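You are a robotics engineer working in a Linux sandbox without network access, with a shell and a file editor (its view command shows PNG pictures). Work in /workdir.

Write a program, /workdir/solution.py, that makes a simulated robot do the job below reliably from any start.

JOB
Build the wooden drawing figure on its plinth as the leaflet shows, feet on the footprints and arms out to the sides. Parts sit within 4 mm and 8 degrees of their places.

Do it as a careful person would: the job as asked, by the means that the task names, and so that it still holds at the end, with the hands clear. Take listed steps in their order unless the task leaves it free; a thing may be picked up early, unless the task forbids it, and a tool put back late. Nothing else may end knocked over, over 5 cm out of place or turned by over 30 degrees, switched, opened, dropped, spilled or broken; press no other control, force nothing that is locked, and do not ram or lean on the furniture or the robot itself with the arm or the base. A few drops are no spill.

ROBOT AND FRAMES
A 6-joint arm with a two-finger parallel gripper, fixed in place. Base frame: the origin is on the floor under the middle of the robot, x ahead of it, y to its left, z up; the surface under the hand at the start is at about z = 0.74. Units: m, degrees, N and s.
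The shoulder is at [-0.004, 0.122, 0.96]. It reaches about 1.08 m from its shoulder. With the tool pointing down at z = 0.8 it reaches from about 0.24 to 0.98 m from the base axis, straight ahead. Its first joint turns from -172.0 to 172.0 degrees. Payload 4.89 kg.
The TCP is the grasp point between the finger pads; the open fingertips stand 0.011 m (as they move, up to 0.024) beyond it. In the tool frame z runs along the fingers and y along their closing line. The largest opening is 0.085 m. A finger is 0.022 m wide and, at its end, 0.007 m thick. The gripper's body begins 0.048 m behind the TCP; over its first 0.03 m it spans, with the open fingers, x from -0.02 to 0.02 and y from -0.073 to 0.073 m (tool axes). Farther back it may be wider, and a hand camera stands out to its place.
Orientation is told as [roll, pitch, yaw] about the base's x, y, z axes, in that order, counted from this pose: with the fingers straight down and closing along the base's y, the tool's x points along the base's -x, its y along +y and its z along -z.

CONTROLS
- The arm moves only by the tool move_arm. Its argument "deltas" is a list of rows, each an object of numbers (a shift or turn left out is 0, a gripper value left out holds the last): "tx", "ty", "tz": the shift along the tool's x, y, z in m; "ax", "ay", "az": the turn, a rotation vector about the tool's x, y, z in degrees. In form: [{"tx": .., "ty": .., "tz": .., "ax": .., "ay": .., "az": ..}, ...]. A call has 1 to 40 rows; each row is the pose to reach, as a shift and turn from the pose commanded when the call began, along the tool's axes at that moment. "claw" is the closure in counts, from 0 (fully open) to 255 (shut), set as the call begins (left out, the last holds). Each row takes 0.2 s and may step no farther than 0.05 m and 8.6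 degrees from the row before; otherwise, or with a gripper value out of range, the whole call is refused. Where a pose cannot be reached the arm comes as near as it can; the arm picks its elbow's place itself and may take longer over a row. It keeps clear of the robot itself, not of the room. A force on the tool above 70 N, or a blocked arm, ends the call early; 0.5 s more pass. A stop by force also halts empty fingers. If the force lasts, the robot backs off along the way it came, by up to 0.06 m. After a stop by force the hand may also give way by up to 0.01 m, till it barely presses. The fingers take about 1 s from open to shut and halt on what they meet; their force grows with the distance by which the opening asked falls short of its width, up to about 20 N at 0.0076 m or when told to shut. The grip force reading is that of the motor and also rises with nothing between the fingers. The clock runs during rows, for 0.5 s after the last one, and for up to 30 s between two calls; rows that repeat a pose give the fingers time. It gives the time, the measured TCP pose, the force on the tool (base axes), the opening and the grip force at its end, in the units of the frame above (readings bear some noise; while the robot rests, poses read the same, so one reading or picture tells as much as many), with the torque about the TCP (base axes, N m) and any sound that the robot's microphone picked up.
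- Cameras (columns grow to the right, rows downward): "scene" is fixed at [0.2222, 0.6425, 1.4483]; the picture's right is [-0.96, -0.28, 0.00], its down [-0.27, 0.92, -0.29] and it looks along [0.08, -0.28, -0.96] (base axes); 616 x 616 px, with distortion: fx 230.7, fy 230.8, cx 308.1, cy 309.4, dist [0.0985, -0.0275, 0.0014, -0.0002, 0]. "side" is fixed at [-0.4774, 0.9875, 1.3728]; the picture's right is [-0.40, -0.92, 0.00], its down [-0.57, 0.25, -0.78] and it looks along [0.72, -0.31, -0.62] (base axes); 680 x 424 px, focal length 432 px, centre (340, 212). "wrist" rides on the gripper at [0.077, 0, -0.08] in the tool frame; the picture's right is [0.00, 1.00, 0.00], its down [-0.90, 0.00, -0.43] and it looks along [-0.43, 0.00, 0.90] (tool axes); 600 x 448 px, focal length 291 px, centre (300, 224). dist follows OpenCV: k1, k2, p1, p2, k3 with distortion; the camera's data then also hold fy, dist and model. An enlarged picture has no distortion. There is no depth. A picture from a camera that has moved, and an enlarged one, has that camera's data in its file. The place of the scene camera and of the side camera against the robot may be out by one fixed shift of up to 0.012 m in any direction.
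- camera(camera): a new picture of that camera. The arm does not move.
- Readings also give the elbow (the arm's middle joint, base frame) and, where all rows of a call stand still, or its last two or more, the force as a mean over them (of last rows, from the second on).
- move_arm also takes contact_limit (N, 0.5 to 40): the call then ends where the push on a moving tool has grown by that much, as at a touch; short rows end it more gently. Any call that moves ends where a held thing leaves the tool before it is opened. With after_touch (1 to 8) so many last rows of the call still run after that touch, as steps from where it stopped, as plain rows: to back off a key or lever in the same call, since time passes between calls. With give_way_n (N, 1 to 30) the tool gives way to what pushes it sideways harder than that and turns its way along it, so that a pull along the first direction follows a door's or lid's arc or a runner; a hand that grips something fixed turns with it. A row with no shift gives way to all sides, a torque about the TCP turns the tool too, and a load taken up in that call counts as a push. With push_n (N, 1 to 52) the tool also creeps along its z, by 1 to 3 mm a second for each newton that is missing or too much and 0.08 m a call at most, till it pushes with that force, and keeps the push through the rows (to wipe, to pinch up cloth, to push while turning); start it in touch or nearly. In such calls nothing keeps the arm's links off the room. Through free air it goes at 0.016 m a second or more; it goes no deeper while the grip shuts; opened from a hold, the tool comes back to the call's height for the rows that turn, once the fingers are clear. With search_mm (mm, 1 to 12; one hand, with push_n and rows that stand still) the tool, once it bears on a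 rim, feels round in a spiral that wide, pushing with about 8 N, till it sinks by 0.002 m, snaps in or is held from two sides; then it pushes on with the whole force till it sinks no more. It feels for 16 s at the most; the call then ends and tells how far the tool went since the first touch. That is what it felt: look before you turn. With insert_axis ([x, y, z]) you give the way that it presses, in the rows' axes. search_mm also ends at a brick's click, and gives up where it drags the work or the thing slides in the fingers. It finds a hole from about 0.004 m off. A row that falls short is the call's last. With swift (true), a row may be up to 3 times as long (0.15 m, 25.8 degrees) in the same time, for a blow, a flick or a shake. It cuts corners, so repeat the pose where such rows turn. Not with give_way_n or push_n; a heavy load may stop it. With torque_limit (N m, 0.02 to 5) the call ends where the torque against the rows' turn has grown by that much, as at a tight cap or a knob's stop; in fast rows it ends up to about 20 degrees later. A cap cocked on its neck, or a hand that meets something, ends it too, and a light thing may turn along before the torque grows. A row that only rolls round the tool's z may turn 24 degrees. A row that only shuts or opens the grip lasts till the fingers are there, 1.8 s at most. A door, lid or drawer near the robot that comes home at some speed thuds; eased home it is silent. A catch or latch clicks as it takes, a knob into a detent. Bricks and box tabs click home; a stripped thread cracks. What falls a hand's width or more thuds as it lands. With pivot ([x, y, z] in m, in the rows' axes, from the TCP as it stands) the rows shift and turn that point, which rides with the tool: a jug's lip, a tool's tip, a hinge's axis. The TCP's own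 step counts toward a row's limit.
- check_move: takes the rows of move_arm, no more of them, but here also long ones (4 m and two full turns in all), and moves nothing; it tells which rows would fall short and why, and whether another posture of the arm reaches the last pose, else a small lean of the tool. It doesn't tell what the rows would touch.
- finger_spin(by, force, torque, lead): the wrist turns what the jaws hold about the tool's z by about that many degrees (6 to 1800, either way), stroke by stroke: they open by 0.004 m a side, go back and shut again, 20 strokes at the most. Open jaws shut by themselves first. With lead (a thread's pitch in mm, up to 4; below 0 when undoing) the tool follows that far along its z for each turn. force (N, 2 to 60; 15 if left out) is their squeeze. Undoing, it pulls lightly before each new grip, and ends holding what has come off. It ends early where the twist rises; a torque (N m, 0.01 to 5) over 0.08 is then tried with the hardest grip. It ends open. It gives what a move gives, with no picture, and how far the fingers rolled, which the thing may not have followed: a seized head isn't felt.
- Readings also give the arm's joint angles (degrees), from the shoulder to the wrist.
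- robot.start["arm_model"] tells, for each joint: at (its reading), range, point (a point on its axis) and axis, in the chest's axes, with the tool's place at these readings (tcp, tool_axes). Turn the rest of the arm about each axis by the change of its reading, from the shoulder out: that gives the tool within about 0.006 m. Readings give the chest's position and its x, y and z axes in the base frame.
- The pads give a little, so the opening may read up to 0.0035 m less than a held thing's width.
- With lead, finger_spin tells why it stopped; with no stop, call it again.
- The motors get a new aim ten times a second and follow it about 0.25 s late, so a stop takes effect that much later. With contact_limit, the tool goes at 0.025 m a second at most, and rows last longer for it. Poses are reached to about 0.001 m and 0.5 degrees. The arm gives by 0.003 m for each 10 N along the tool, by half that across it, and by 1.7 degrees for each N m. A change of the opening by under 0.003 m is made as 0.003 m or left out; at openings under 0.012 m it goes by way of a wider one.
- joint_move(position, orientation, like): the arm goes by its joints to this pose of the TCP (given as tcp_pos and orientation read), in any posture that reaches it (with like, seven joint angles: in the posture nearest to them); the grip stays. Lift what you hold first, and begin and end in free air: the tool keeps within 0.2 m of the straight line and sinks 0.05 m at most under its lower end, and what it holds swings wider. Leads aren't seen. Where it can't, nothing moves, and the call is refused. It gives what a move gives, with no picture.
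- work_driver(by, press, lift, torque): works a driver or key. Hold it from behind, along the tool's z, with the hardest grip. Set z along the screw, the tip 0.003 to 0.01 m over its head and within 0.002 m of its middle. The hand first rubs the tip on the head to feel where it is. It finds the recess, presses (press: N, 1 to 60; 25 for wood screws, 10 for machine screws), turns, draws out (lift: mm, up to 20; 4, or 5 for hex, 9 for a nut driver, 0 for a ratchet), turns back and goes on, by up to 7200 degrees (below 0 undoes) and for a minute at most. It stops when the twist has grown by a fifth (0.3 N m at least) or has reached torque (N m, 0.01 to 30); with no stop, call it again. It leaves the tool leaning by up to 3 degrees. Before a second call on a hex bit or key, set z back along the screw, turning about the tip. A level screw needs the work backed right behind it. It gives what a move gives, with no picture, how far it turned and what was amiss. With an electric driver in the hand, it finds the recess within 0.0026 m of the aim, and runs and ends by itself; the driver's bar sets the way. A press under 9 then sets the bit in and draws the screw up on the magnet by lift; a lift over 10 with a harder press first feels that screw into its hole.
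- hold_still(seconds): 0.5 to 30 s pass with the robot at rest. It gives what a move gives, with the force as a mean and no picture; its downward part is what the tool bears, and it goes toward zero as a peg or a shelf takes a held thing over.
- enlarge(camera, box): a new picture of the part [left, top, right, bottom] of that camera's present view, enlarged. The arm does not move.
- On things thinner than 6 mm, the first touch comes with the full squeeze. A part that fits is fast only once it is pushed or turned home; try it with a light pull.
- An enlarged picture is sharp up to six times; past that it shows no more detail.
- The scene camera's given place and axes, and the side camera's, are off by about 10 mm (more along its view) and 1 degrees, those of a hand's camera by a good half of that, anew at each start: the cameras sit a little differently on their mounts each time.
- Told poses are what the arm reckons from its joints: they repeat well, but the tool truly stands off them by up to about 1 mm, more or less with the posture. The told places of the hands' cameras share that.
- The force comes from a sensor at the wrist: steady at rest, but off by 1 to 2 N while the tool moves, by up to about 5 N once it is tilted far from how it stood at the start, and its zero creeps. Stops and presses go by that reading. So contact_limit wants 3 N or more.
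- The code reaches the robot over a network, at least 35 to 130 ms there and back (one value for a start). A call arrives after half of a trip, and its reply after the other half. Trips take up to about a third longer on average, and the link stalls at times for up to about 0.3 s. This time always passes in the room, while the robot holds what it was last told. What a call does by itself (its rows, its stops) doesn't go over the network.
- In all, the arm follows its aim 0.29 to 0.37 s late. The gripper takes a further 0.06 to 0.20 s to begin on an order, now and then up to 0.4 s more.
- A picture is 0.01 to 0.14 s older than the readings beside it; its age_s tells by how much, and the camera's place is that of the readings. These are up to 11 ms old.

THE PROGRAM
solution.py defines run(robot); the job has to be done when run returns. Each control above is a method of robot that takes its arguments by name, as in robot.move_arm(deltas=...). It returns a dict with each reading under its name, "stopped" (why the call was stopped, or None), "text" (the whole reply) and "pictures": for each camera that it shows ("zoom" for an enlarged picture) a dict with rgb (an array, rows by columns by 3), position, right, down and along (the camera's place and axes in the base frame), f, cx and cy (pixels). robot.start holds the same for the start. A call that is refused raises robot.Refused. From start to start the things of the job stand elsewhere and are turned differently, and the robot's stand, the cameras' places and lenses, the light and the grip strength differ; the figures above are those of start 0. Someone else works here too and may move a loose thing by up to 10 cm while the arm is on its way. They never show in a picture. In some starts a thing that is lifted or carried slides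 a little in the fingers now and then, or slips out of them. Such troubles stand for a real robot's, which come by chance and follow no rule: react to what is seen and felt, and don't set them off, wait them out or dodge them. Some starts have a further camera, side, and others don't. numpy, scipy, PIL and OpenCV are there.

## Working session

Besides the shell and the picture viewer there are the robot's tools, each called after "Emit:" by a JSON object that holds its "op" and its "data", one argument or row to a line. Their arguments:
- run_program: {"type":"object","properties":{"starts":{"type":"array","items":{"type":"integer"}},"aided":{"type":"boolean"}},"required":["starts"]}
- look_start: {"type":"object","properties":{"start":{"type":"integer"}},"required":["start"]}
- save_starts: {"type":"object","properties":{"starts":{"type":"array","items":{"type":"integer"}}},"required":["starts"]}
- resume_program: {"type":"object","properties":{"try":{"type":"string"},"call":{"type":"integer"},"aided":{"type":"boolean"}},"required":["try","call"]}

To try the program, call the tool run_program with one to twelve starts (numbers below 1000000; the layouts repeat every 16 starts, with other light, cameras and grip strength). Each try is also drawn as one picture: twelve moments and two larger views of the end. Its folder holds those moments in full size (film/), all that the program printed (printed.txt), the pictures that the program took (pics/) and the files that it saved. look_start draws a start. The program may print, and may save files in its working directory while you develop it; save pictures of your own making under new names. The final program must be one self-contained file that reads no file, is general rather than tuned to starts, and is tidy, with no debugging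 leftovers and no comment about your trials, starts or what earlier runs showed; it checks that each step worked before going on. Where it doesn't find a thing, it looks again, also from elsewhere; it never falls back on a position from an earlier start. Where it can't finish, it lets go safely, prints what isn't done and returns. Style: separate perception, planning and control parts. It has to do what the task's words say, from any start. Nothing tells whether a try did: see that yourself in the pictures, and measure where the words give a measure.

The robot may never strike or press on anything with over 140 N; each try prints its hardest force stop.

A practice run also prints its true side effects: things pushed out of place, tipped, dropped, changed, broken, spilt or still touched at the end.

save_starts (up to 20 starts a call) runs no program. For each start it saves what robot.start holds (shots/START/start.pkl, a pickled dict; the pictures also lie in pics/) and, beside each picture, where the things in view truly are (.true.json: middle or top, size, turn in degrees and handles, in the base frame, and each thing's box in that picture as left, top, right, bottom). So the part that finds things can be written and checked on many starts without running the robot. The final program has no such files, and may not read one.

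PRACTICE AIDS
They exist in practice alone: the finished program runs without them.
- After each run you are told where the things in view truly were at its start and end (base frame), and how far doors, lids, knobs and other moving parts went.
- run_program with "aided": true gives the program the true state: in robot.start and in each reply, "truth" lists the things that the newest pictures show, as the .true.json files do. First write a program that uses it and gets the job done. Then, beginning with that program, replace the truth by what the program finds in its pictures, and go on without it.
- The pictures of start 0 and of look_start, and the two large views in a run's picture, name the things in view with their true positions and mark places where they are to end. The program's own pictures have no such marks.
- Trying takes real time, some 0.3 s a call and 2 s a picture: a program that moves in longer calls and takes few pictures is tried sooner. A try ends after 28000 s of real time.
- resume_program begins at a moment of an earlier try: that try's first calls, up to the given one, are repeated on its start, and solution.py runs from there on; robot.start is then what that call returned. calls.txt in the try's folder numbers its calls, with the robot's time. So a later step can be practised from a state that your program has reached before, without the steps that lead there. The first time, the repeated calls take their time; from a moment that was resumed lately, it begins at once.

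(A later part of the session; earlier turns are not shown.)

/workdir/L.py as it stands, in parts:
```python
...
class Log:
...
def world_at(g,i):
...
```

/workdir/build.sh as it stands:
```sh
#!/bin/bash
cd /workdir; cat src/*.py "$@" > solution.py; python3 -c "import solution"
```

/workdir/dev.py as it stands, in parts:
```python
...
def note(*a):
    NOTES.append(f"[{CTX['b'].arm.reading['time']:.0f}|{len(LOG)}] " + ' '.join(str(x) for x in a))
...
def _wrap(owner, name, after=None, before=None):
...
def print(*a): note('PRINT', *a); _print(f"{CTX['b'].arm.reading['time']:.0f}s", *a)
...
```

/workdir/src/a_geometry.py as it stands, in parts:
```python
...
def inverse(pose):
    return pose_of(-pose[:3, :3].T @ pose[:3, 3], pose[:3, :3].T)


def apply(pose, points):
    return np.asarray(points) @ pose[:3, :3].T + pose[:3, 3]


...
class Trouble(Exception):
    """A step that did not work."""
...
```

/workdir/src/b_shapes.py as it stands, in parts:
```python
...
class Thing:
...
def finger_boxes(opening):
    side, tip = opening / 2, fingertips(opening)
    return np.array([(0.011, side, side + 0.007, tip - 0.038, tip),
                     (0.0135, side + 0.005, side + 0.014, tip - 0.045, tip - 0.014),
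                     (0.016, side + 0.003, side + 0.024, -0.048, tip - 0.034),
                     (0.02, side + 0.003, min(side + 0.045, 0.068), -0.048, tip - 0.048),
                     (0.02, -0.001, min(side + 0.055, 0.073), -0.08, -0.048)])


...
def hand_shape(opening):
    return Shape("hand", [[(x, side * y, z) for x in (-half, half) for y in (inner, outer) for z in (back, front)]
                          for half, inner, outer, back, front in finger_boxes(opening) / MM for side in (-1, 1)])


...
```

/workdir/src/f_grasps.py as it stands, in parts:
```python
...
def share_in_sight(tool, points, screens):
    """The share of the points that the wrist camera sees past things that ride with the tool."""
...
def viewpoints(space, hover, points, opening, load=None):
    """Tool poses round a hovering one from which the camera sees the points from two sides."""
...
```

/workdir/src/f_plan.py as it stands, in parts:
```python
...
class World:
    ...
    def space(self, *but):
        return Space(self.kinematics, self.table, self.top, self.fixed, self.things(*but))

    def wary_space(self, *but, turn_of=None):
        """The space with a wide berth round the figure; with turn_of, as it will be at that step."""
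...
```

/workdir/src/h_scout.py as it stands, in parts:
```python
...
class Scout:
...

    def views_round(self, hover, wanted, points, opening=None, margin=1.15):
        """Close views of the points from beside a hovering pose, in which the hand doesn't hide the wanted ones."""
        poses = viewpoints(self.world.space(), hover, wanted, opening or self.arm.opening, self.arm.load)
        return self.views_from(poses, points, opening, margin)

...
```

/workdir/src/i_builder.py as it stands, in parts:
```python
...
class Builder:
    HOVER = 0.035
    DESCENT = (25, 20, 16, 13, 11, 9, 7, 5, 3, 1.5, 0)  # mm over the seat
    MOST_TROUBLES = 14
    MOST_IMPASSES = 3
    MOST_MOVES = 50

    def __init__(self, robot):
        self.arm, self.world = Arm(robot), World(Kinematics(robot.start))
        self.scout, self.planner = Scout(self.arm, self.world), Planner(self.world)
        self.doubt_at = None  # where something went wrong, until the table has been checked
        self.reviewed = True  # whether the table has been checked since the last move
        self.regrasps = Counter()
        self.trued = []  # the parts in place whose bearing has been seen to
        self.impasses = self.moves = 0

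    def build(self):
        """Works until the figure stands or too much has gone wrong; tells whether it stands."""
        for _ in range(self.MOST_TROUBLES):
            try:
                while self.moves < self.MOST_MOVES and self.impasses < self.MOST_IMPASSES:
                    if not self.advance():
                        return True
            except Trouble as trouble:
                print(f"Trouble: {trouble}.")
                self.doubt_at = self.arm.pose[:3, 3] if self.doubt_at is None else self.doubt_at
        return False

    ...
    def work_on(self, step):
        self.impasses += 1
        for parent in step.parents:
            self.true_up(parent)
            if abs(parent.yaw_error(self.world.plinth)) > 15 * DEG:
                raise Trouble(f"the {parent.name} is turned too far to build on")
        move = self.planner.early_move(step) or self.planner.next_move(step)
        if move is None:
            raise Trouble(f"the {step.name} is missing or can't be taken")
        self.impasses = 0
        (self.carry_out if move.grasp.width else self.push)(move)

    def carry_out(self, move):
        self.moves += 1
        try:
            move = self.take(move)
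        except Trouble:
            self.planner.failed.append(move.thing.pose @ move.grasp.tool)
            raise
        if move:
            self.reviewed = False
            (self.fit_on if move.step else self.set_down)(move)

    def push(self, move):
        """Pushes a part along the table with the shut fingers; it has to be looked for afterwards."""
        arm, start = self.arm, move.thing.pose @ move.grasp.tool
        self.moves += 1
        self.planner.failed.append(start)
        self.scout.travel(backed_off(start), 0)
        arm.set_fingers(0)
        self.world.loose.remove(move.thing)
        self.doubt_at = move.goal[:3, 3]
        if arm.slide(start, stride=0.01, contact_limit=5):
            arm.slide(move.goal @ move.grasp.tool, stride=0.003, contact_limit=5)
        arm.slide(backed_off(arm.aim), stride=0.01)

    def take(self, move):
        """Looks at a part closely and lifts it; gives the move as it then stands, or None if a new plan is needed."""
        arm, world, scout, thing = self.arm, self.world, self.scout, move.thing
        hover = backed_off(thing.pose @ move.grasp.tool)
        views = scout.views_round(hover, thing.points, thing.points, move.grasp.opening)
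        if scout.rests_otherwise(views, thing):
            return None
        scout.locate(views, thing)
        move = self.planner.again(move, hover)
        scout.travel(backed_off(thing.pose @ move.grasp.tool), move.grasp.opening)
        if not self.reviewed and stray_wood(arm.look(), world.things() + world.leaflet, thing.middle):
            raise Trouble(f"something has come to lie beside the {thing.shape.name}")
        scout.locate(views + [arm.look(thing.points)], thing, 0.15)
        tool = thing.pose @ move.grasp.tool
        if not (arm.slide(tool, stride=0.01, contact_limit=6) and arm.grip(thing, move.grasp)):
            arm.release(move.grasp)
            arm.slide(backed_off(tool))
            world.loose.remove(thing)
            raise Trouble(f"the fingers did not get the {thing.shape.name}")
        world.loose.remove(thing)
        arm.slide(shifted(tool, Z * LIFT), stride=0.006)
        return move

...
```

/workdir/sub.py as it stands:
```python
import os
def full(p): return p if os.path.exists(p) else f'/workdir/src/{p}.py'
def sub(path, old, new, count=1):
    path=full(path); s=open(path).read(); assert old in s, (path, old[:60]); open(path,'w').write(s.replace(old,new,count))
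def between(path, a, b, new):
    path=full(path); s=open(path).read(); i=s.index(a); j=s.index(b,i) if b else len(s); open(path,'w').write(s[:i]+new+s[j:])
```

```bash
cd /workdir && python3 - <<'E'
from sub import *
sub('b_shapes','''                     (0.02, -0.001, min(side + 0.055, 0.073), -0.08, -0.048)])''','''                     (0.02, -0.001, min(side + 0.055, 0.073), -0.08, -0.048),
                     (0.02, -0.001, min(side + 0.04, 0.07), -0.1, -0.08),
                     (0.032, -0.001, 0.04, -0.11, -0.078)])''')
sub('h_scout','''    def views_round(self, hover, wanted, points, opening=None, margin=1.15):
        """Close views of the points from beside a hovering pose, in which the hand doesn't hide the wanted ones."""
        poses = viewpoints(self.world.space(), hover, wanted, opening or self.arm.opening, self.arm.load)
''','''    def views_round(self, hover, wanted, points, opening=None, margin=1.15, space=None):
        """Close views of the points from beside a hovering pose, in which the hand doesn't hide the wanted ones."""
        poses = viewpoints(space or self.world.space(), hover, wanted, opening or self.arm.opening, self.arm.load)
''')
sub('i_builder','''        views = scout.views_round(hover, thing.points, thing.points, move.grasp.opening)
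''','''        views = scout.views_round(hover, thing.points, thing.points, move.grasp.opening, space=world.wary_space())
''')
sub('i_builder','    MOST_MOVES = 50\n','    MOST_MOVES = 12  # for one step\n')
sub('i_builder','''        self.regrasps = Counter()
''','''        self.moves, self.regrasps = Counter(), Counter()  # by step
''')
sub('i_builder','''        self.impasses = self.moves = 0
''','''        self.impasses = 0
''')
sub('i_builder','''                while self.moves < self.MOST_MOVES and self.impasses < self.MOST_IMPASSES:
''','''                while max(self.moves.values(), default=0) < self.MOST_MOVES and self.impasses < self.MOST_IMPASSES:
''')
sub('i_builder','''        self.impasses = 0
        (self.carry_out if move.grasp.width else self.push)(move)

    def carry_out(self, move):
        self.moves += 1
''','''        self.impasses = 0
        self.moves[step] += 1
        (self.carry_out if move.grasp.width else self.push)(move)

    def carry_out(self, move):
''')
sub('i_builder','''        self.moves += 1
        self.planner.failed.append(start)''','''        self.planner.failed.append(start)''')
E
cat >> dev.py <<'E'
_wrap(Arm, 'follow', before=lambda a, way, rooms, **k: rooms.min() < .008 and note('  TIGHT', (rooms[[0, -1]]*1000).round(), round(rooms.min()*1000, 1), way[int(rooms.argmin())][:3, 3]*1000))
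E
cat > q.py <<'E'
from L import *
import collections
C=collections.Counter()
for f in sorted(glob.glob('runs/02[1-7]*/log.pkl')):
    r=f.split('/')[1]; g=Log(r)
    for i,l in enumerate(g.L):
        if l[0].startswith('take/') and not g.L[i-1][0].startswith('take/') and not (r=='027_start138' and i>215):
            w=world_at(g,i); hover=l[2]
            if len(w.figure)<5: continue
            t=min(w.loose,key=lambda t:np.linalg.norm(t.middle-apply(hover,(0,0,.05))))
            a=viewpoints(w.space(),hover,t.points,l[5]); b=viewpoints(w.wary_space(),hover,t.points,l[5])
            same=all(np.allclose(x,y) for x,y in zip(a,b)) and len(a)==len(b)
            C[same]+=1
            if not same:
                sc=[Thing(hand_shape(round(l[5],3)),np.eye(4))]
                print(r,i,t.shape.name,len(b),[(inverse(hover)@p)[:3,3].round(3).tolist() for p in b],[round(share_in_sight(p,t.points,sc),2) for p in a+b])
print(C)
E
python3 q.py; tail -22 L.py
```

```text
021_start118 217 upper arm 2 [[-0.045, 0.04, 0.0], [0.0, 0.0, -0.02]] [np.float64(1.0), np.float64(1.0), np.float64(1.0), np.float64(1.0)]
021_start118 281 forearm 2 [[-0.0, 0.045, 0.0], [-0.02, -0.045, 0.0]] [np.float64(1.0), np.float64(1.0), np.float64(1.0), np.float64(1.0)]
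021_start122 140 head 2 [[-0.02, 0.045, 0.0], [-0.02, -0.045, 0.0]] [np.float64(1.0), np.float64(1.0), np.float64(1.0), np.float64(1.0)]
021_start124 135 head 2 [[-0.045, 0.04, 0.0], [0.0, -0.045, 0.0]] [np.float64(1.0), np.float64(1.0), np.float64(1.0), np.float64(0.99)]
021_start124 174 upper arm 2 [[-0.045, 0.04, -0.0], [0.02, -0.03, 0.0]] [np.float64(1.0), np.float64(1.0), np.float64(1.0), np.float64(0.99)]
021_start124 278 forearm 2 [[-0.045, 0.04, 0.0], [0.0, 0.0, 0.0]] [np.float64(1.0), np.float64(1.0), np.float64(1.0), np.float64(1.0)]
022_start113 123 pelvis 2 [[-0.045, 0.04, 0.0], [0.0, -0.065, 0.0]] [np.float64(1.0), np.float64(1.0), np.float64(1.0), np.float64(0.99)]
022_start113 164 upper arm 2 [[-0.045, 0.04, 0.0], [0.0, -0.045, 0.0]] [np.float64(1.0), np.float64(1.0), np.float64(1.0), np.float64(1.0)]
022_start113 192 upper arm 2 [[-0.045, 0.04, 0.0], [0.0, -0.025, 0.0]] [np.float64(1.0), np.float64(1.0), np.float64(1.0), np.float64(1.0)]
022_start140 173 head 2 [[-0.045, 0.04, 0.0], [-0.02, -0.045, 0.0]] [np.float64(1.0), np.float64(1.0), np.float64(1.0), np.float64(1.0)]
023_start114 161 upper arm 2 [[-0.02, 0.045, 0.0], [-0.02, -0.045, 0.0]] [np.float64(1.0), np.float64(1.0), np.float64(1.0), np.float64(1.0)]
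023_start114 166 upper arm 2 [[0.0, 0.045, 0.0], [-0.045, -0.04, 0.0]] [np.float64(1.0), np.float64(1.0), np.float64(0.94), np.float64(1.0)]
023_start114 192 upper arm 2 [[0.0, 0.025, -0.0], [-0.02, -0.045, 0.0]] [np.float64(0.97), np.float64(1.0), np.float64(1.0), np.float64(1.0)]
023_start114 206 forearm 2 [[-0.02, 0.045, 0.0], [-0.02, -0.045, 0.0]] [np.float64(1.0), np.float64(1.0), np.float64(1.0), np.float64(1.0)]
023_start119 151 head 2 [[0.0, 0.025, 0.0], [-0.045, -0.04, 0.0]] [np.float64(1.0), np.float64(1.0), np.float64(0.98), np.float64(1.0)]
    return im
def sheet(ims,cols,path='v/a.png',scale=1):
    ims=[cv2.resize(i,ims[0].shape[1::-1]) for i in ims]
    while len(ims)%cols: ims.append(ims[0]*0)
    im=np.vstack([np.hstack(ims[i:i+cols]) for i in range(0,len(ims),cols)])
    cv2.imwrite(path,cv2.resize(im,None,fx=scale,fy=scale,interpolation=cv2.INTER_AREA))
def ps(P): return f'{P[:3,3]*1000} rv {turn_vector(P[:3,:3])/DEG}'
def world_at(g,i):
    w=World(g.kin); w.table=g.misc['table']; w.fixed=g.misc['fixed']; w.spots=g.misc['spots']; w.margins=g.misc.get('margins')
    T=g.things(i); P=T[0].pose
    w.top=g.misc.get('top',apply(P,[(-.58,-.33,0),(.525,-.33,0),(.525,.3,0),(-.58,.3,0)])[:,:2])
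    for st in w.steps:
        for t in T:
            if t.shape is st.shape and np.linalg.norm(t.pose[:3,3]-st.drawn(P)[:3,3])<.012 and not st.thing: st.thing=t; T.remove(t); break
    w.loose=T
    return w
def why(space,tool,grasp):
    k=space.kinematics; out=[]
    for p in (tool, backed_off(tool), shifted(tool, Z*LIFT), backed_off(tool, STAND_OFF/2)):
        j=k.solve(p)
        out.append('far' if j is None else 'lim'+str(np.nonzero((j<=k.limits[:,0])|(j>=k.limits[:,1]))[0]) if not k.reaches(p) else '%.1f'%(1000*space.clearance(p,grasp.opening)))
    return outTraceback (most recent call last):
  File "/workdir/q.py", line 10, in <module>
    t=min(w.loose,key=lambda t:np.linalg.norm(t.middle-apply(hover,(0,0,.05))))
ValueError: min() iterable argument is empty
```

```bash
cd /workdir && python3 - <<'E'
from sub import *
sub('i_builder','''                while max(self.moves.values(), default=0) < self.MOST_MOVES and self.impasses < self.MOST_IMPASSES:
''','''                while self.impasses < self.MOST_IMPASSES:
''')
sub('i_builder','''        self.impasses += 1
        for parent in step.parents:
''','''        self.impasses += 1
        if self.moves[step] >= self.MOST_MOVES:
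            raise Trouble(f"no move brings the {step.name} to its place")
        for parent in step.parents:
''')
E
./build.sh dev.py
```

```text
(no output)
```

Emit:
{"op": "run_program", "data": {
  "starts": [154,150,156,132,133]
}}

```text
start 154: the program ran to its end; ended at 1465 s after 739 calls; force stops 0; side effects: none; picture: runs/031_start154/film.png
truly, at the start (base frame, m): wooden foot middle [0.28, 0.806, 0.757], turned -57.0 degrees; wooden foot middle [0.014, 0.888, 0.757], turned 4.0 degrees; wooden shin middle [0.424, 0.64, 0.775], turned -95.0 degrees; wooden shin middle [0.356, 0.472, 0.775], turned 21.0 degrees; wooden thigh middle [0.084, 0.809, 0.779], turned 137.0 degrees; wooden thigh middle [0.424, 0.455, 0.779], turned 40.0 degrees; wooden pelvis middle [0.14, 0.972, 0.767], turned 88.0 degrees; wooden chest middle [0.215, 0.875, 0.779], turned 58.0 degrees; wooden head middle [0.357, 0.723, 0.76], turned -56.0 degrees; wooden upper arm middle [0.131, 0.553, 0.753], turned -145.0 degrees; wooden upper arm middle [0.1, 0.476, 0.753], turned -39.0 degrees; wooden forearm middle [0.356, 0.55, 0.787], turned -45.0 degrees; wooden forearm middle [0.435, 0.555, 0.787], turned -45.0 degrees; figure plinth middle [0.201, 0.71, 0.755], turned -45.0 degrees; peg board middle [0.358, 0.589, 0.751], turned -45.0 degrees
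truly, at the end (base frame, m): wooden foot middle [0.189, 0.72, 0.777], turned -45.0 degrees; wooden foot middle [0.211, 0.698, 0.777], turned -44.0 degrees; wooden shin middle [0.218, 0.705, 0.818], turned -110.0 degrees; wooden shin middle [0.196, 0.727, 0.818], turned 24.0 degrees; wooden thigh middle [0.218, 0.705, 0.882], turned -132.0 degrees; wooden thigh middle [0.196, 0.727, 0.882], turned -4.0 degrees; wooden pelvis middle [0.207, 0.716, 0.938], turned 135.0 degrees; wooden chest middle [0.206, 0.716, 0.993], turned 133.0 degrees; wooden head middle [0.206, 0.716, 1.042], turned -119.0 degrees; wooden upper arm middle [0.249, 0.672, 1.002], turned -46.0 degrees; wooden upper arm middle [0.162, 0.759, 1.003], turned 141.0 degrees; wooden forearm middle [0.271, 0.65, 1.036], turned 135.0 degrees; wooden forearm middle [0.135, 0.782, 1.035], turned -41.0 degrees
240s The left foot has slid in the fingers.
280s The left foot has slid in the fingers.
322s The left foot has slid in the fingers.
791s Trouble: the upper arm slipped out of the fingers.
916s Trouble: the upper arm is not where it was.
1132s Trouble: the forearm slipped out of the fingers.
1465s The figure is built.

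start 150: the program ran to its end; ended at 937 s after 493 calls; force stops 0; side effects: none; picture: runs/031_start150/film.png
truly, at the start (base frame, m): wooden foot middle [0.175, 0.869, 0.757], turned 42.0 degrees; wooden foot middle [0.092, 0.672, 0.757], turned 81.0 degrees; wooden shin middle [0.259, 0.63, 0.749], turned 103.0 degrees; wooden shin middle [0.547, 0.561, 0.775], turned 149.0 degrees; wooden thigh middle [0.113, 0.753, 0.779], turned -121.0 degrees; wooden thigh middle [0.43, 0.742, 0.751], turned -47.0 degrees; wooden pelvis middle [0.216, 0.552, 0.767], turned -47.0 degrees; wooden chest middle [0.112, 0.961, 0.779], turned -66.0 degrees; wooden head middle [0.294, 0.502, 0.76], turned 140.0 degrees; wooden upper arm middle [0.221, 0.912, 0.753], turned 160.0 degrees; wooden upper arm middle [0.366, 0.438, 0.753], turned -165.0 degrees; wooden forearm middle [0.411, 0.603, 0.787], turned -35.0 degrees; wooden forearm middle [0.489, 0.622, 0.787], turned -35.0 degrees
truly, at the end (base frame, m): wooden foot middle [0.246, 0.733, 0.777], turned -44.0 degrees; wooden foot middle [0.225, 0.755, 0.777], turned -46.0 degrees; wooden shin middle [0.252, 0.74, 0.818], turned 7.0 degrees; wooden shin middle [0.232, 0.762, 0.818], turned 59.0 degrees; wooden thigh middle [0.232, 0.762, 0.882], turned -121.0 degrees; wooden thigh middle [0.252, 0.74, 0.882], turned 134.0 degrees; wooden pelvis middle [0.242, 0.751, 0.938], turned -48.0 degrees; wooden chest middle [0.242, 0.751, 0.993], turned -45.0 degrees; wooden head middle [0.242, 0.751, 1.042], turned 125.0 degrees; wooden upper arm middle [0.199, 0.794, 1.002], turned 134.0 degrees; wooden upper arm middle [0.286, 0.708, 1.002], turned -45.0 degrees; wooden forearm middle [0.178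, 0.816, 1.036], turned -45.0 degrees; wooden forearm middle [0.308, 0.686, 1.036], turned 134.0 degrees
937s The figure is built.

start 156: the program ran to its end; ended at 1125 s after 578 calls; force stops 0; side effects: none; picture: runs/031_start156/film.png
truly, at the start (base frame, m): wooden foot middle [0.31, 0.936, 0.757], turned 74.0 degrees; wooden foot middle [0.235, 0.971, 0.757], turned 81.0 degrees; wooden shin middle [0.221, 0.68, 0.775], turned 99.0 degrees; wooden shin middle [0.306, 0.75, 0.787], turned 177.0 degrees; wooden thigh middle [0.442, 0.81, 0.779], turned 16.0 degrees; wooden thigh middle [0.525, 0.623, 0.779], turned 137.0 degrees; wooden pelvis middle [-0.002, 0.8, 0.767], turned 64.0 degrees; wooden chest middle [0.021, 0.983, 0.779], turned 112.0 degrees; wooden head middle [0.083, 0.767, 0.76], turned 130.0 degrees; wooden upper arm middle [0.087, 0.848, 0.753], turned 112.0 degrees; wooden upper arm middle [0.298, 0.554, 0.753], turned 35.0 degrees; wooden forearm middle [0.388, 0.644, 0.787], turned -38.0 degrees; wooden forearm middle [0.467, 0.658, 0.787], turned -38.0 degrees
truly, at the end (base frame, m): wooden foot middle [0.246, 0.804, 0.777], turned -45.0 degrees; wooden foot middle [0.224, 0.826, 0.777], turned -45.0 degrees; wooden shin middle [0.232, 0.833, 0.818], turned 69.0 degrees; wooden shin middle [0.253, 0.812, 0.818], turned -48.0 degrees; wooden thigh middle [0.253, 0.812, 0.882], turned 30.0 degrees; wooden thigh middle [0.232, 0.833, 0.882], turned 78.0 degrees; wooden pelvis middle [0.242, 0.822, 0.938], turned -44.0 degrees; wooden chest middle [0.242, 0.821, 0.993], turned 134.0 degrees; wooden head middle [0.243, 0.822, 1.042], turned -64.0 degrees; wooden upper arm middle [0.199, 0.866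, 1.002], turned 134.0 degrees; wooden upper arm middle [0.286, 0.778, 1.002], turned -45.0 degrees; wooden forearm middle [0.179, 0.887, 1.036], turned -47.0 degrees; wooden forearm middle [0.307, 0.756, 1.036], turned 134.0 degrees
208s The left foot has slid in the fingers.
757s Trouble: the right forearm may not sit on its peg.
870s The right forearm has slid in the fingers.
1125s The figure is built.

start 132: the program ran to its end; ended at 762 s after 425 calls; force stops 0; side effects: none; picture: runs/031_start132/film.png
truly, at the start (base frame, m): wooden foot middle [0.14, 0.651, 0.757], turned 31.0 degrees; wooden foot middle [0.088, 0.613, 0.757], turned 173.0 degrees; wooden shin middle [0.219, 0.468, 0.775], turned -97.0 degrees; wooden shin middle [0.507, 0.37, 0.775], turned 55.0 degrees; wooden thigh middle [0.171, 0.54, 0.779], turned 177.0 degrees; wooden thigh middle [0.57, 0.411, 0.779], turned 115.0 degrees; wooden pelvis middle [-0.006, 0.727, 0.767], turned -125.0 degrees; wooden chest middle [0.156, 0.832, 0.779], turned -115.0 degrees; wooden head middle [0.422, 0.351, 0.76], turned -99.0 degrees; wooden upper arm middle [0.292, 0.798, 0.753], turned 12.0 degrees; wooden upper arm middle [0.333, 0.452, 0.753], turned -133.0 degrees; wooden forearm middle [0.452, 0.492, 0.787], turned -41.0 degrees; wooden forearm middle [0.531, 0.503, 0.787], turned -41.0 degrees
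truly, at the end (base frame, m): wooden foot middle [0.26, 0.649, 0.777], turned -45.0 degrees; wooden foot middle [0.281, 0.628, 0.777], turned -45.0 degrees; wooden shin middle [0.267, 0.655, 0.818], turned -173.0 degrees; wooden shin middle [0.289, 0.635, 0.818], turned 176.0 degrees; wooden thigh middle [0.267, 0.655, 0.882], turned 147.0 degrees; wooden thigh middle [0.289, 0.635, 0.882], turned -20.0 degrees; wooden pelvis middle [0.278, 0.645, 0.938], turned -42.0 degrees; wooden chest middle [0.278, 0.645, 0.993], turned 135.0 degrees; wooden head middle [0.278, 0.645, 1.042], turned -176.0 degrees; wooden upper arm middle [0.322, 0.602, 1.002], turned -44.0 degrees; wooden upper arm middle [0.235, 0.689, 1.002], turned 136.0 degrees; wooden forearm middle [0.344, 0.58, 1.036], turned -45.0 degrees; wooden forearm middle [0.213, 0.71, 1.036], turned 135.0 degrees; figure plinth middle [0.272, 0.64, 0.755], turned -45.0 degrees
762s The figure is built.

start 133: the program ran to its end; ended at 939 s after 487 calls; force stops 0; side effects: none; picture: runs/031_start133/film.png
truly, at the start (base frame, m): wooden foot middle [0.328, 0.806, 0.757], turned 57.0 degrees; wooden foot middle [0.195, 0.568, 0.757], turned 75.0 degrees; wooden shin middle [0.462, 0.74, 0.775], turned 66.0 degrees; wooden shin middle [0.607, 0.556, 0.775], turned -137.0 degrees; wooden thigh middle [0.307, 0.522, 0.779], turned 118.0 degrees; wooden thigh middle [0.492, 0.414, 0.779], turned -73.0 degrees; wooden pelvis middle [0.396, 0.755, 0.767], turned -149.0 degrees; wooden chest middle [0.193, 0.931, 0.779], turned -5.0 degrees; wooden head middle [0.113, 0.839, 0.76], turned 20.0 degrees; wooden upper arm middle [0.088, 0.662, 0.753], turned -168.0 degrees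; wooden upper arm middle [0.324, 0.423, 0.753], turned -140.0 degrees; wooden forearm middle [0.452, 0.551, 0.787], turned -42.0 degrees; wooden forearm middle [0.531, 0.56, 0.787], turned -42.0 degrees; peg board middle [0.452, 0.591, 0.751], turned -42.0 degrees
truly, at the end (base frame, m): wooden foot middle [0.26, 0.72, 0.777], turned -46.0 degrees; wooden foot middle [0.281, 0.698, 0.777], turned -45.0 degrees; wooden shin middle [0.288, 0.705, 0.818], turned 3.0 degrees; wooden shin middle [0.267, 0.727, 0.818], turned 43.0 degrees; wooden thigh middle [0.267, 0.727, 0.882], turned 163.0 degrees; wooden thigh middle [0.288, 0.705, 0.882], turned -71.0 degrees; wooden pelvis middle [0.278, 0.716, 0.938], turned 132.0 degrees; wooden chest middle [0.278, 0.715, 0.993], turned -45.0 degrees; wooden head middle [0.278, 0.715, 1.042], turned 95.0 degrees; wooden upper arm middle [0.322, 0.672, 1.002], turned -44.0 degrees; wooden upper arm middle [0.235, 0.759, 1.002], turned 135.0 degrees; wooden forearm middle [0.344, 0.65, 1.036], turned -45.0 degrees; wooden forearm middle [0.213, 0.78, 1.036], turned -45.0 degrees
370s Trouble: the thigh slipped out of the fingers.
939s The figure is built.
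```

```bash
cd /workdir; grep -n "TIGHT" runs/031_*/notes.txt | cut -c1-150; awk -F'[][|]' '$2>1000' runs/031_start154/notes.txt | cut -c1-210
```

```text
runs/031_start132/notes.txt:76:[395|120]   TIGHT [13.  6.] 6.1 [289.17 635.39 948.95]
runs/031_start133/notes.txt:98:[554|140]   TIGHT [15.  4.] 3.2 [288.08 705.41 941.42]
runs/031_start150/notes.txt:104:[572|140]   TIGHT [15.  5.] 5.2 [254.41 740.14 945.48]
runs/031_start154/notes.txt:109:[565|144]   TIGHT [11.  2.] 1.7 [217.76 706.22 946.64]
runs/031_start156/notes.txt:83:[442|127]   TIGHT [15.  3.] 2.2 [253.34 812.42 940.2 ]
[1007|231]   locate [229, 230] upper arm [ 0.06 -0.33  0.57] [-3.08 -0.68  0.04] 0.9 0.92
[1012|232]   locate [229, 230, 231] upper arm [-0.04 -0.1  -0.05] [-0.3  -0.05  0.06] 0.88 0.92
[1017|232]   grip True 0.0697 0.0692 F [-4.27 -1.52 -3.39]
[1026|233]   SLID 232 [-0.16 -0.7   1.16] rv [ 0.35 -6.88  0.31] 0.86 195
[1033|233]   release F [-1.41 -0.24 -1.81]
[1037|233] ===== left upper arm [0.03 0.8  0.75] cost 3.50 lean 20 -> 25 w 0.016100000000000003 to [0.23 0.69 1.  ]
[1044|235]   locate [233, 234] upper arm [ 0.83 -6.39  0.14] [ 0.04 -0.16  0.38] 0.96 0.94
[1047|237]   locate [233, 234, 236] upper arm [-0.07  0.01  0.06] [ 0.   -0.   -0.04] 0.89 0.88
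[1052|237]   grip True 0.016 0.0161 F [-1.19 -0.83 -0.89]
[1068|239]   fig [237, 238] chest state [ 0.47 -0.66 -0.52] off [1.06 0.32 0.39] rv [-0.5  -7.21  3.22] 0.85 157
[1068|239]   fig [237, 238] head state [0. 0. 0.] off [-7.33  0.66 -0.14] rv [-0.3  -7.66  2.65] 0.0 0
[1068|239]   fig [237, 238] right upper arm state [0. 0. 0.] off [ 3.28  1.52 -4.42] rv [ 3.93 13.6   0.89] 0.0 0
[1070|240]   held 239 [-0.34  0.11 -0.33] rv [-0.15 -0.02 -0.02] 0.92 141
[1074|240]   INSERT err [0.24 0.09 0.24] dF tool [-0.04  0.11 -0.42]
[1074|240]   release F [-0.97 -0.81  0.12]
[1082|242]   fig [240, 241] chest state [-1.17  1.16 -0.2 ] off [-0.59  0.31  0.71] rv [0.06 1.25 3.52] 0.87 80
[1082|242]   fig [240, 241] head state [0. 0. 0.] off [0.87 0.29 0.69] rv [0.22 0.8  2.94] 0.0 0
[1082|242]   fig [240, 241] right upper arm state [-0.2   0.17  0.06] off [-0.04  1.94  1.58] rv [3.79 6.25 6.32] 0.87 76
[1082|242]   fig [240, 241] left upper arm state [-0.32  0.07 -0.04] off [-0.13  2.33 -0.09] rv [-1.05  5.47  0.12] 0.77 421
[1088|244]   fig [242, 243] chest state [-0.33 -0.17 -0.02] off [-0.7  -0.04  0.89] rv [-0.45  1.39  3.73] 0.76 219
[1088|244]   fig [242, 243] head state [0. 0. 0.] off [0.9  0.54 0.87] rv [-0.29  0.95  3.15] 0.0 0
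[1088|244]   fig [242, 243] right upper arm state [ 0.17 -0.48  0.98] off [-0.74  2.26  2.75] rv [2.64 7.34 5.71] 0.74 393
[1088|244]   fig [242, 243] left upper arm state [0. 0. 0.] off [ 0.11  2.62 -0.01] rv [-1.57  5.6   0.31] 0.0 0
[1095|244]   grip True 0.0156 0.0161 F [-0.2  -0.5  -0.26]
[1096|244]   release F [-0.12 -0.53 -0.23]
[1104|246]   fig [244, 245] chest state [-0.32  0.3   0.25] off [-1.14 -0.06  1.16] rv [-0.14  1.31 -2.  ] 0.79 230
[1104|246]   fig [244, 245] head state [0. 0. 0.] off [0.39 0.08 1.14] rv [ 0.    0.86 -2.58] 0.0 0
[1104|246]   fig [244, 245] right upper arm state [ 0.3  -0.21  0.88] off [-0.11 -1.3   2.85] rv [0.81 8.08 1.4 ] 0.75 393
[1104|246]   fig [244, 245] left upper arm state [0. 0. 0.] off [-0.32 -1.24  0.33] rv [-1.05  5.58 -5.41] 0.0 0
[1104|246] ===== right forearm [0.36 0.55 0.78] cost 0.97 lean 10 -> 2 w 0.009000000000000001 to [0.14 0.78 1.  ]
[1114|248]   locate [246, 247] forearm [-0.11  0.18  0.58] [ 0.12 -0.03  2.26] 0.99 0.99
[1119|250]   locate [246, 247, 249] forearm [-0.01  0.04  0.01] [ 0.   -0.   -0.03] 1.0 0.99
[1124|250]   grip True 0.0085 0.009 F [-0.79 -0.66  0.19]
[1132|250]   STOP stopped in row 19: the held thing left the tool; the command ['heard: thud, thud'] 0.0 [386.3 574.6 941.9] [-0.2 -0.5 -0.8]
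[1132|250] PRINT Trouble: the forearm slipped out of the fingers.
[1132|250] REVIEW [0.39 0.57 0.94]
[1155|255]   fig [252, 253, 254] chest state [ 0.48 -0.32 -0.21] off [-0.58  0.06  0.7 ] rv [ 0.15 -0.01 -2.79] 0.87 620
[1155|255]   fig [252, 253, 254] head state [ 0.    0.14 -0.54] off [-0.68 -0.01  0.15] rv [ 0.19 -0.59 -3.36] 0.87 332
[1155|255]   fig [252, 253, 254] right upper arm state [0.81 0.37 0.72] off [ 0.23 -2.54  1.42] rv [-0.08  6.52  2.3 ] 0.72 452
[1155|255]   fig [252, 253, 254] left upper arm state [-0.12  0.58  0.09] off [-1.11 -1.46  0.78] rv [ 0.42  5.44 -5.97] 0.85 590
[1155|255]   fig [252, 253, 254] right forearm state [0. 0. 0.] off [-1.63  0.44 -4.47] rv [ 0.16 -6.52  0.9 ] 0.07 396
[1166|258]   fig [255, 256, 257] chest state [ 0.01 -0.   -0.03] off [-0.57  0.06  0.88] rv [ 0.2   0.06 -2.66] 0.88 630
[1166|258]   fig [255, 256, 257] head state [ 0.08  0.33 -0.64] off [-0.68  0.11  0.24] rv [ 0.32 -0.42 -3.24] 0.87 334
[1166|258]   fig [255, 256, 257] right upper arm state [0.71 0.45 1.14] off [ 0.31 -2.42  2.07] rv [-0.34  7.45  2.11] 0.74 591
[1166|258]   fig [255, 256, 257] left upper arm state [-0.16  0.51  0.07] off [-1.04 -1.49  0.91] rv [ 0.68  5.48 -5.96] 0.79 595
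[1166|258] search [0.2  0.71 0.74]
[1205|270] ident [265, 267, 269] [0.48 0.66] forearm~:0.70
[1205|270] ident [266, 268] [0.09 1.16] forearm~:0.10
[1205|270] found ['forearm~']
[1205|270] found []
[1216|272]   fig [270, 271] chest state [-0.34  0.47  0.77] off [-1.14  0.16  1.68] rv [ 0.05  1.13 -2.47] 0.85 228
[1216|272]   fig [270, 271] head state [0. 0. 0.] off [0.18 0.08 1.67] rv [ 0.16  0.66 -3.05] 0.0 0
[1216|272]   fig [270, 271] right upper arm state [ 0.36 -0.43  0.88] off [-0.21 -1.62  3.26] rv [0.39 7.68 1.52] 0.7 390
[1216|272]   fig [270, 271] left upper arm state [0. 0. 0.] off [-0.44 -1.44  0.96] rv [ 0.48  6.55 -5.78] 0.0 0
[1216|272] ===== right forearm [0.44 0.55 0.78] cost 0.88 lean 10 -> 2 w 0.009000000000000001 to [0.14 0.78 1.  ]
[1228|274]   locate [272, 273] forearm [ 0.14 -0.1   0.13] [-0.05  0.02 -3.13] 0.99 0.99
[1233|275]   locate [272, 273, 274] forearm [ 0.01 -0.07 -0.  ] [-0.01  0.   -0.15] 0.99 0.98
[1238|275]   grip True 0.0085 0.009 F [-0.16 -0.43 -0.34]
[1249|277]   fig [275, 276] chest state [-0.18  0.23  0.26] off [-1.43  0.19  1.17] rv [ 0.13  1.71 -3.32] 0.86 160
[1249|277]   fig [275, 276] head state [0. 0. 0.] off [ 0.55 -0.02  1.14] rv [ 0.24  1.23 -3.9 ] 0.0 0
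[1249|277]   fig [275, 276] right upper arm state [-0.12 -0.58  0.3 ] off [-0.07 -1.66  2.53] rv [1.08 8.45 1.51] 0.91 411
[1249|277]   fig [275, 276] left upper arm state [0. 0. 0.] off [-0.4  -2.01  0.08] rv [ 0.59  7.12 -6.62] 0.0 0
[1251|278]   held 277 [0.11 0.48 0.16] rv [0.24 0.02 0.28] 0.88 59
[1255|278]   INSERT err [ 0.11 -0.33  0.17] dF tool [-0.28  0.15 -0.  ]
[1255|278]   release F [-0.09 -0.21 -0.37]
[1263|280]   fig [278, 279] chest state [ 0.26 -0.17  0.46] off [-1.12  0.26  1.37] rv [-0.11  0.73 -2.19] 0.89 228
[1263|280]   fig [278, 279] head state [-0.08  0.26 -0.08] off [-0.51  0.49  1.27] rv [-0.05 -0.11 -2.77] 0.93 26
[1263|280]   fig [278, 279] right upper arm state [ 0.45 -0.47  0.42] off [-0.03 -1.7   2.26] rv [0.89 8.47 3.39] 0.82 309
[1263|280]   fig [278, 279] left upper arm state [0. 0. 0.] off [-0.67 -1.06  0.91] rv [ 0.33  6.14 -5.51] 0.0 0
[1263|280]   fig [278, 279] right forearm state [-0.02 -0.02 -0.33] off [-1.63 -1.21 -5.73] rv [ -1.47 -15.07   2.54] 0.8 227
[1268|282]   fig [280, 281] chest state [ 0.13 -0.17 -0.5 ] off [-0.91  0.23  0.41] rv [-0.   -0.   -2.71] 0.93 230
[1268|282]   fig [280, 281] head state [0. 0. 0.] off [-0.92  0.23  0.41] rv [ 0.06 -0.85 -3.29] 0.0 0
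[1268|282]   fig [280, 281] right upper arm state [0. 0. 0.] off [ 0.88 -1.94  0.41] rv [0.86 9.2  2.86] 0.0 0
[1268|282]   fig [280, 281] left upper arm state [-0.23  0.27  0.25] off [-1.31 -1.45  0.66] rv [-0.62  5.34 -6.06] 0.83 394
[1268|282]   fig [280, 281] right forearm state [0. 0. 0.] off [-2.66 -0.48 -7.93] rv [ -1.46 -15.81   2.  ] 0.0 0
[1275|282]   grip True 0.0156 0.0161 F [-0.07 -0.49 -0.39]
[1276|282]   release F [-0.28 -0.35  0.14]
[1284|284]   fig [282, 283] chest state [ 0.06 -0.18  0.01] off [-0.74  0.14  0.92] rv [-0.09 -0.06 -1.69] 0.94 229
[1284|284]   fig [282, 283] head state [ 0.17 -0.14 -0.07] off [-0.59  0.27  0.85] rv [-0.04 -1.09 -2.27] 1.0 27
[1284|284]   fig [282, 283] right upper arm state [0. 0. 0.] off [ 0.76 -1.27  0.88] rv [0.87 9.26 3.88] 0.0 0
[1284|284]   fig [282, 283] left upper arm state [-0.33  0.29  0.06] off [-1.24 -0.9   1.02] rv [-0.52  5.3  -0.63] 0.73 395
[1284|284]   fig [282, 283] right forearm state [0. 0. 0.] off [-2.5  -2.08 -7.5 ] rv [ -1.41 -15.87   3.02] 0.0 0
[1284|284] ===== stage forearm [0.48 0.66 0.75] cost 2.40 lean 0 -> 0 w 0.0158 to [0.06 0.74 0.75]
[1296|286]   locate [284, 285] forearm [-0.15  0.06  0.36] [-2.02  0.23  0.03] 0.94 0.99
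[1303|288]   locate [284, 285, 287] forearm [ 0.03 -0.05  0.05] [ 0.29 -0.04  0.05] 0.94 0.99
[1308|288]   grip True 0.0153 0.0158 F [-0.52 -0.55 -0.32]
[1327|289]   held 288 [0.07 0.16 0.01] rv [ 0.24 -0.19 -0.18] 0.98 66
[1332|289]   STOP stopped in row 11: the force on the tool changed by as much  [] 0.0153 [ 45.5 749.6 766.1] [-0.3 -0.3 -0.2]
[1332|289]   release F [-0.3 -0.3 -0.2]
[1337|289] ===== stage forearm [0.03 0.76 0.75] cost 8.56 lean 38 -> 56 w 0.0152 to [-0.01  0.76  0.74]
[1352|291]   locate [289, 290] forearm [-0.42 -1.59  0.71] [ 4.91  0.16 -0.03] 0.98 0.98
[1359|293]   locate [289, 290, 292] forearm [0.04 0.06 0.03] [-0.5  -0.02  0.02] 0.96 0.97
[1365|293]   grip True 0.0143 0.0152 F [-2.74 -1.27  0.03]
[1378|294]   held 293 [-0.09  0.18  0.24] rv [-0.38  0.24  0.21] 0.91 112
[1384|294]   STOP stopped in row 12: the force on the tool changed by as much  [] 0.0143 [ 16.7 701.9 768.2] [-4.2 -1.1 -2.7]
[1384|294]   release F [-4.2 -1.1 -2.7]
[1388|294] ===== left forearm [0.03 0.72 0.77] cost 0.14 lean 0 -> 5 w 0.009000000000000001 to [0.27 0.65 1.  ]
[1409|296]   locate [294, 295] forearm [0.12 0.07 0.06] [ 0.08  0.06 -1.07] 0.95 0.92
[1414|298]   locate [294, 295, 297] forearm [ 0.04 -0.09 -0.06] [-0.    0.   -0.04] 0.94 0.98
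[1419|298]   grip True 0.0085 0.009 F [-0.41 -0.34 -0.36]
[1435|300]   fig [298, 299] chest state [-0.13 -0.09 -1.02] off [-0.77 -0.01 -0.11] rv [ 0.02 -0.02 -1.53] 0.94 197
[1435|300]   fig [298, 299] head state [0. 0. 0.] off [-0.8  -0.03 -0.11] rv [ 0.07 -1.05 -2.11] 0.0 0
[1435|300]   fig [298, 299] right upper arm state [0. 0. 0.] off [ 0.77 -0.94 -0.12] rv [0.75 9.23 4.03] 0.0 0
[1435|300]   fig [298, 299] left upper arm state [-0.24  0.11  0.13] off [-1.05 -1.08  0.03] rv [-0.3   5.4  -0.56] 0.87 424
[1435|300]   fig [298, 299] right forearm state [0. 0. 0.] off [-2.49 -2.57 -8.48] rv [ -1.28 -15.84   3.17] 0.0 0
[1437|301]   held 300 [-0.03 -0.06 -0.01] rv [-0.05 -0.05 -0.15] 0.85 73
[1441|301]   INSERT err [ 0.54  0.32 -0.45] dF tool [ 0.12 -0.22 -0.36]
[1441|301]   release F [ 0.32 -0.2  -0.84]
[1448|303]   fig [301, 302] chest state [-0.28  0.28 -0.7 ] off [-1.17 -0.01  0.21] rv [ 0.24  0.3  -1.39] 0.86 295
[1448|303]   fig [301, 302] head state [ 0.19  0.01 -0.15] off [-0.69 -0.14  0.05] rv [-0.   -0.68 -1.97] 0.97 84
[1448|303]   fig [301, 302] right upper arm state [0. 0. 0.] off [ 0.96 -0.71  0.4 ] rv [0.51 8.92 4.16] 1.0 15
[1448|303]   fig [301, 302] left upper arm state [-0.26  0.17  0.04] off [-1.29 -1.1   0.05] rv [-0.61  6.36 -0.71] 0.9 314
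[1448|303]   fig [301, 302] right forearm state [-0.13 -0.04  0.07] off [-2.7  -3.09 -7.61] rv [ -1.59 -16.97   4.16] 0.99 107
[1448|303]   fig [301, 302] left forearm state [ 0.45 -0.04 -0.16] off [ 0.46 -1.31 -5.86] rv [ 0.21  6.52 -0.43] 0.83 222
[1460|306]   fig [303, 304, 305] chest state [ 0.42 -0.21 -0.5 ] off [-0.73  0.14  0.41] rv [ 0.16  0.13 -1.71] 0.89 619
[1460|306]   fig [303, 304, 305] head state [-0.03  0.22 -0.56] off [-0.75  0.08 -0.16] rv [ 0.1  -0.51 -2.29] 0.89 332
[1460|306]   fig [303, 304, 305] right upper arm state [0.5  0.27 0.72] off [ 0.46 -1.65  1.21] rv [1.67 8.05 6.37] 0.75 455
[1460|306]   fig [303, 304, 305] left upper arm state [-0.14  0.33 -0.11] off [-0.99 -0.91  0.22] rv [-0.49  6.07  0.05] 0.83 394
[1460|306]   fig [303, 304, 305] right forearm state [-0.03 -0.23 -0.18] off [-1.71 -3.94 -6.16] rv [ -0.97 -15.31   2.04] 0.88 330
[1460|306]   fig [303, 304, 305] left forearm state [-0.   -0.16 -0.24] off [ 0.49 -0.86 -5.5 ] rv [0.7  6.37 2.72] 0.87 308
[1465|306] PRINT The figure is built.
[1465|306] RSS 466 cpu 205
```

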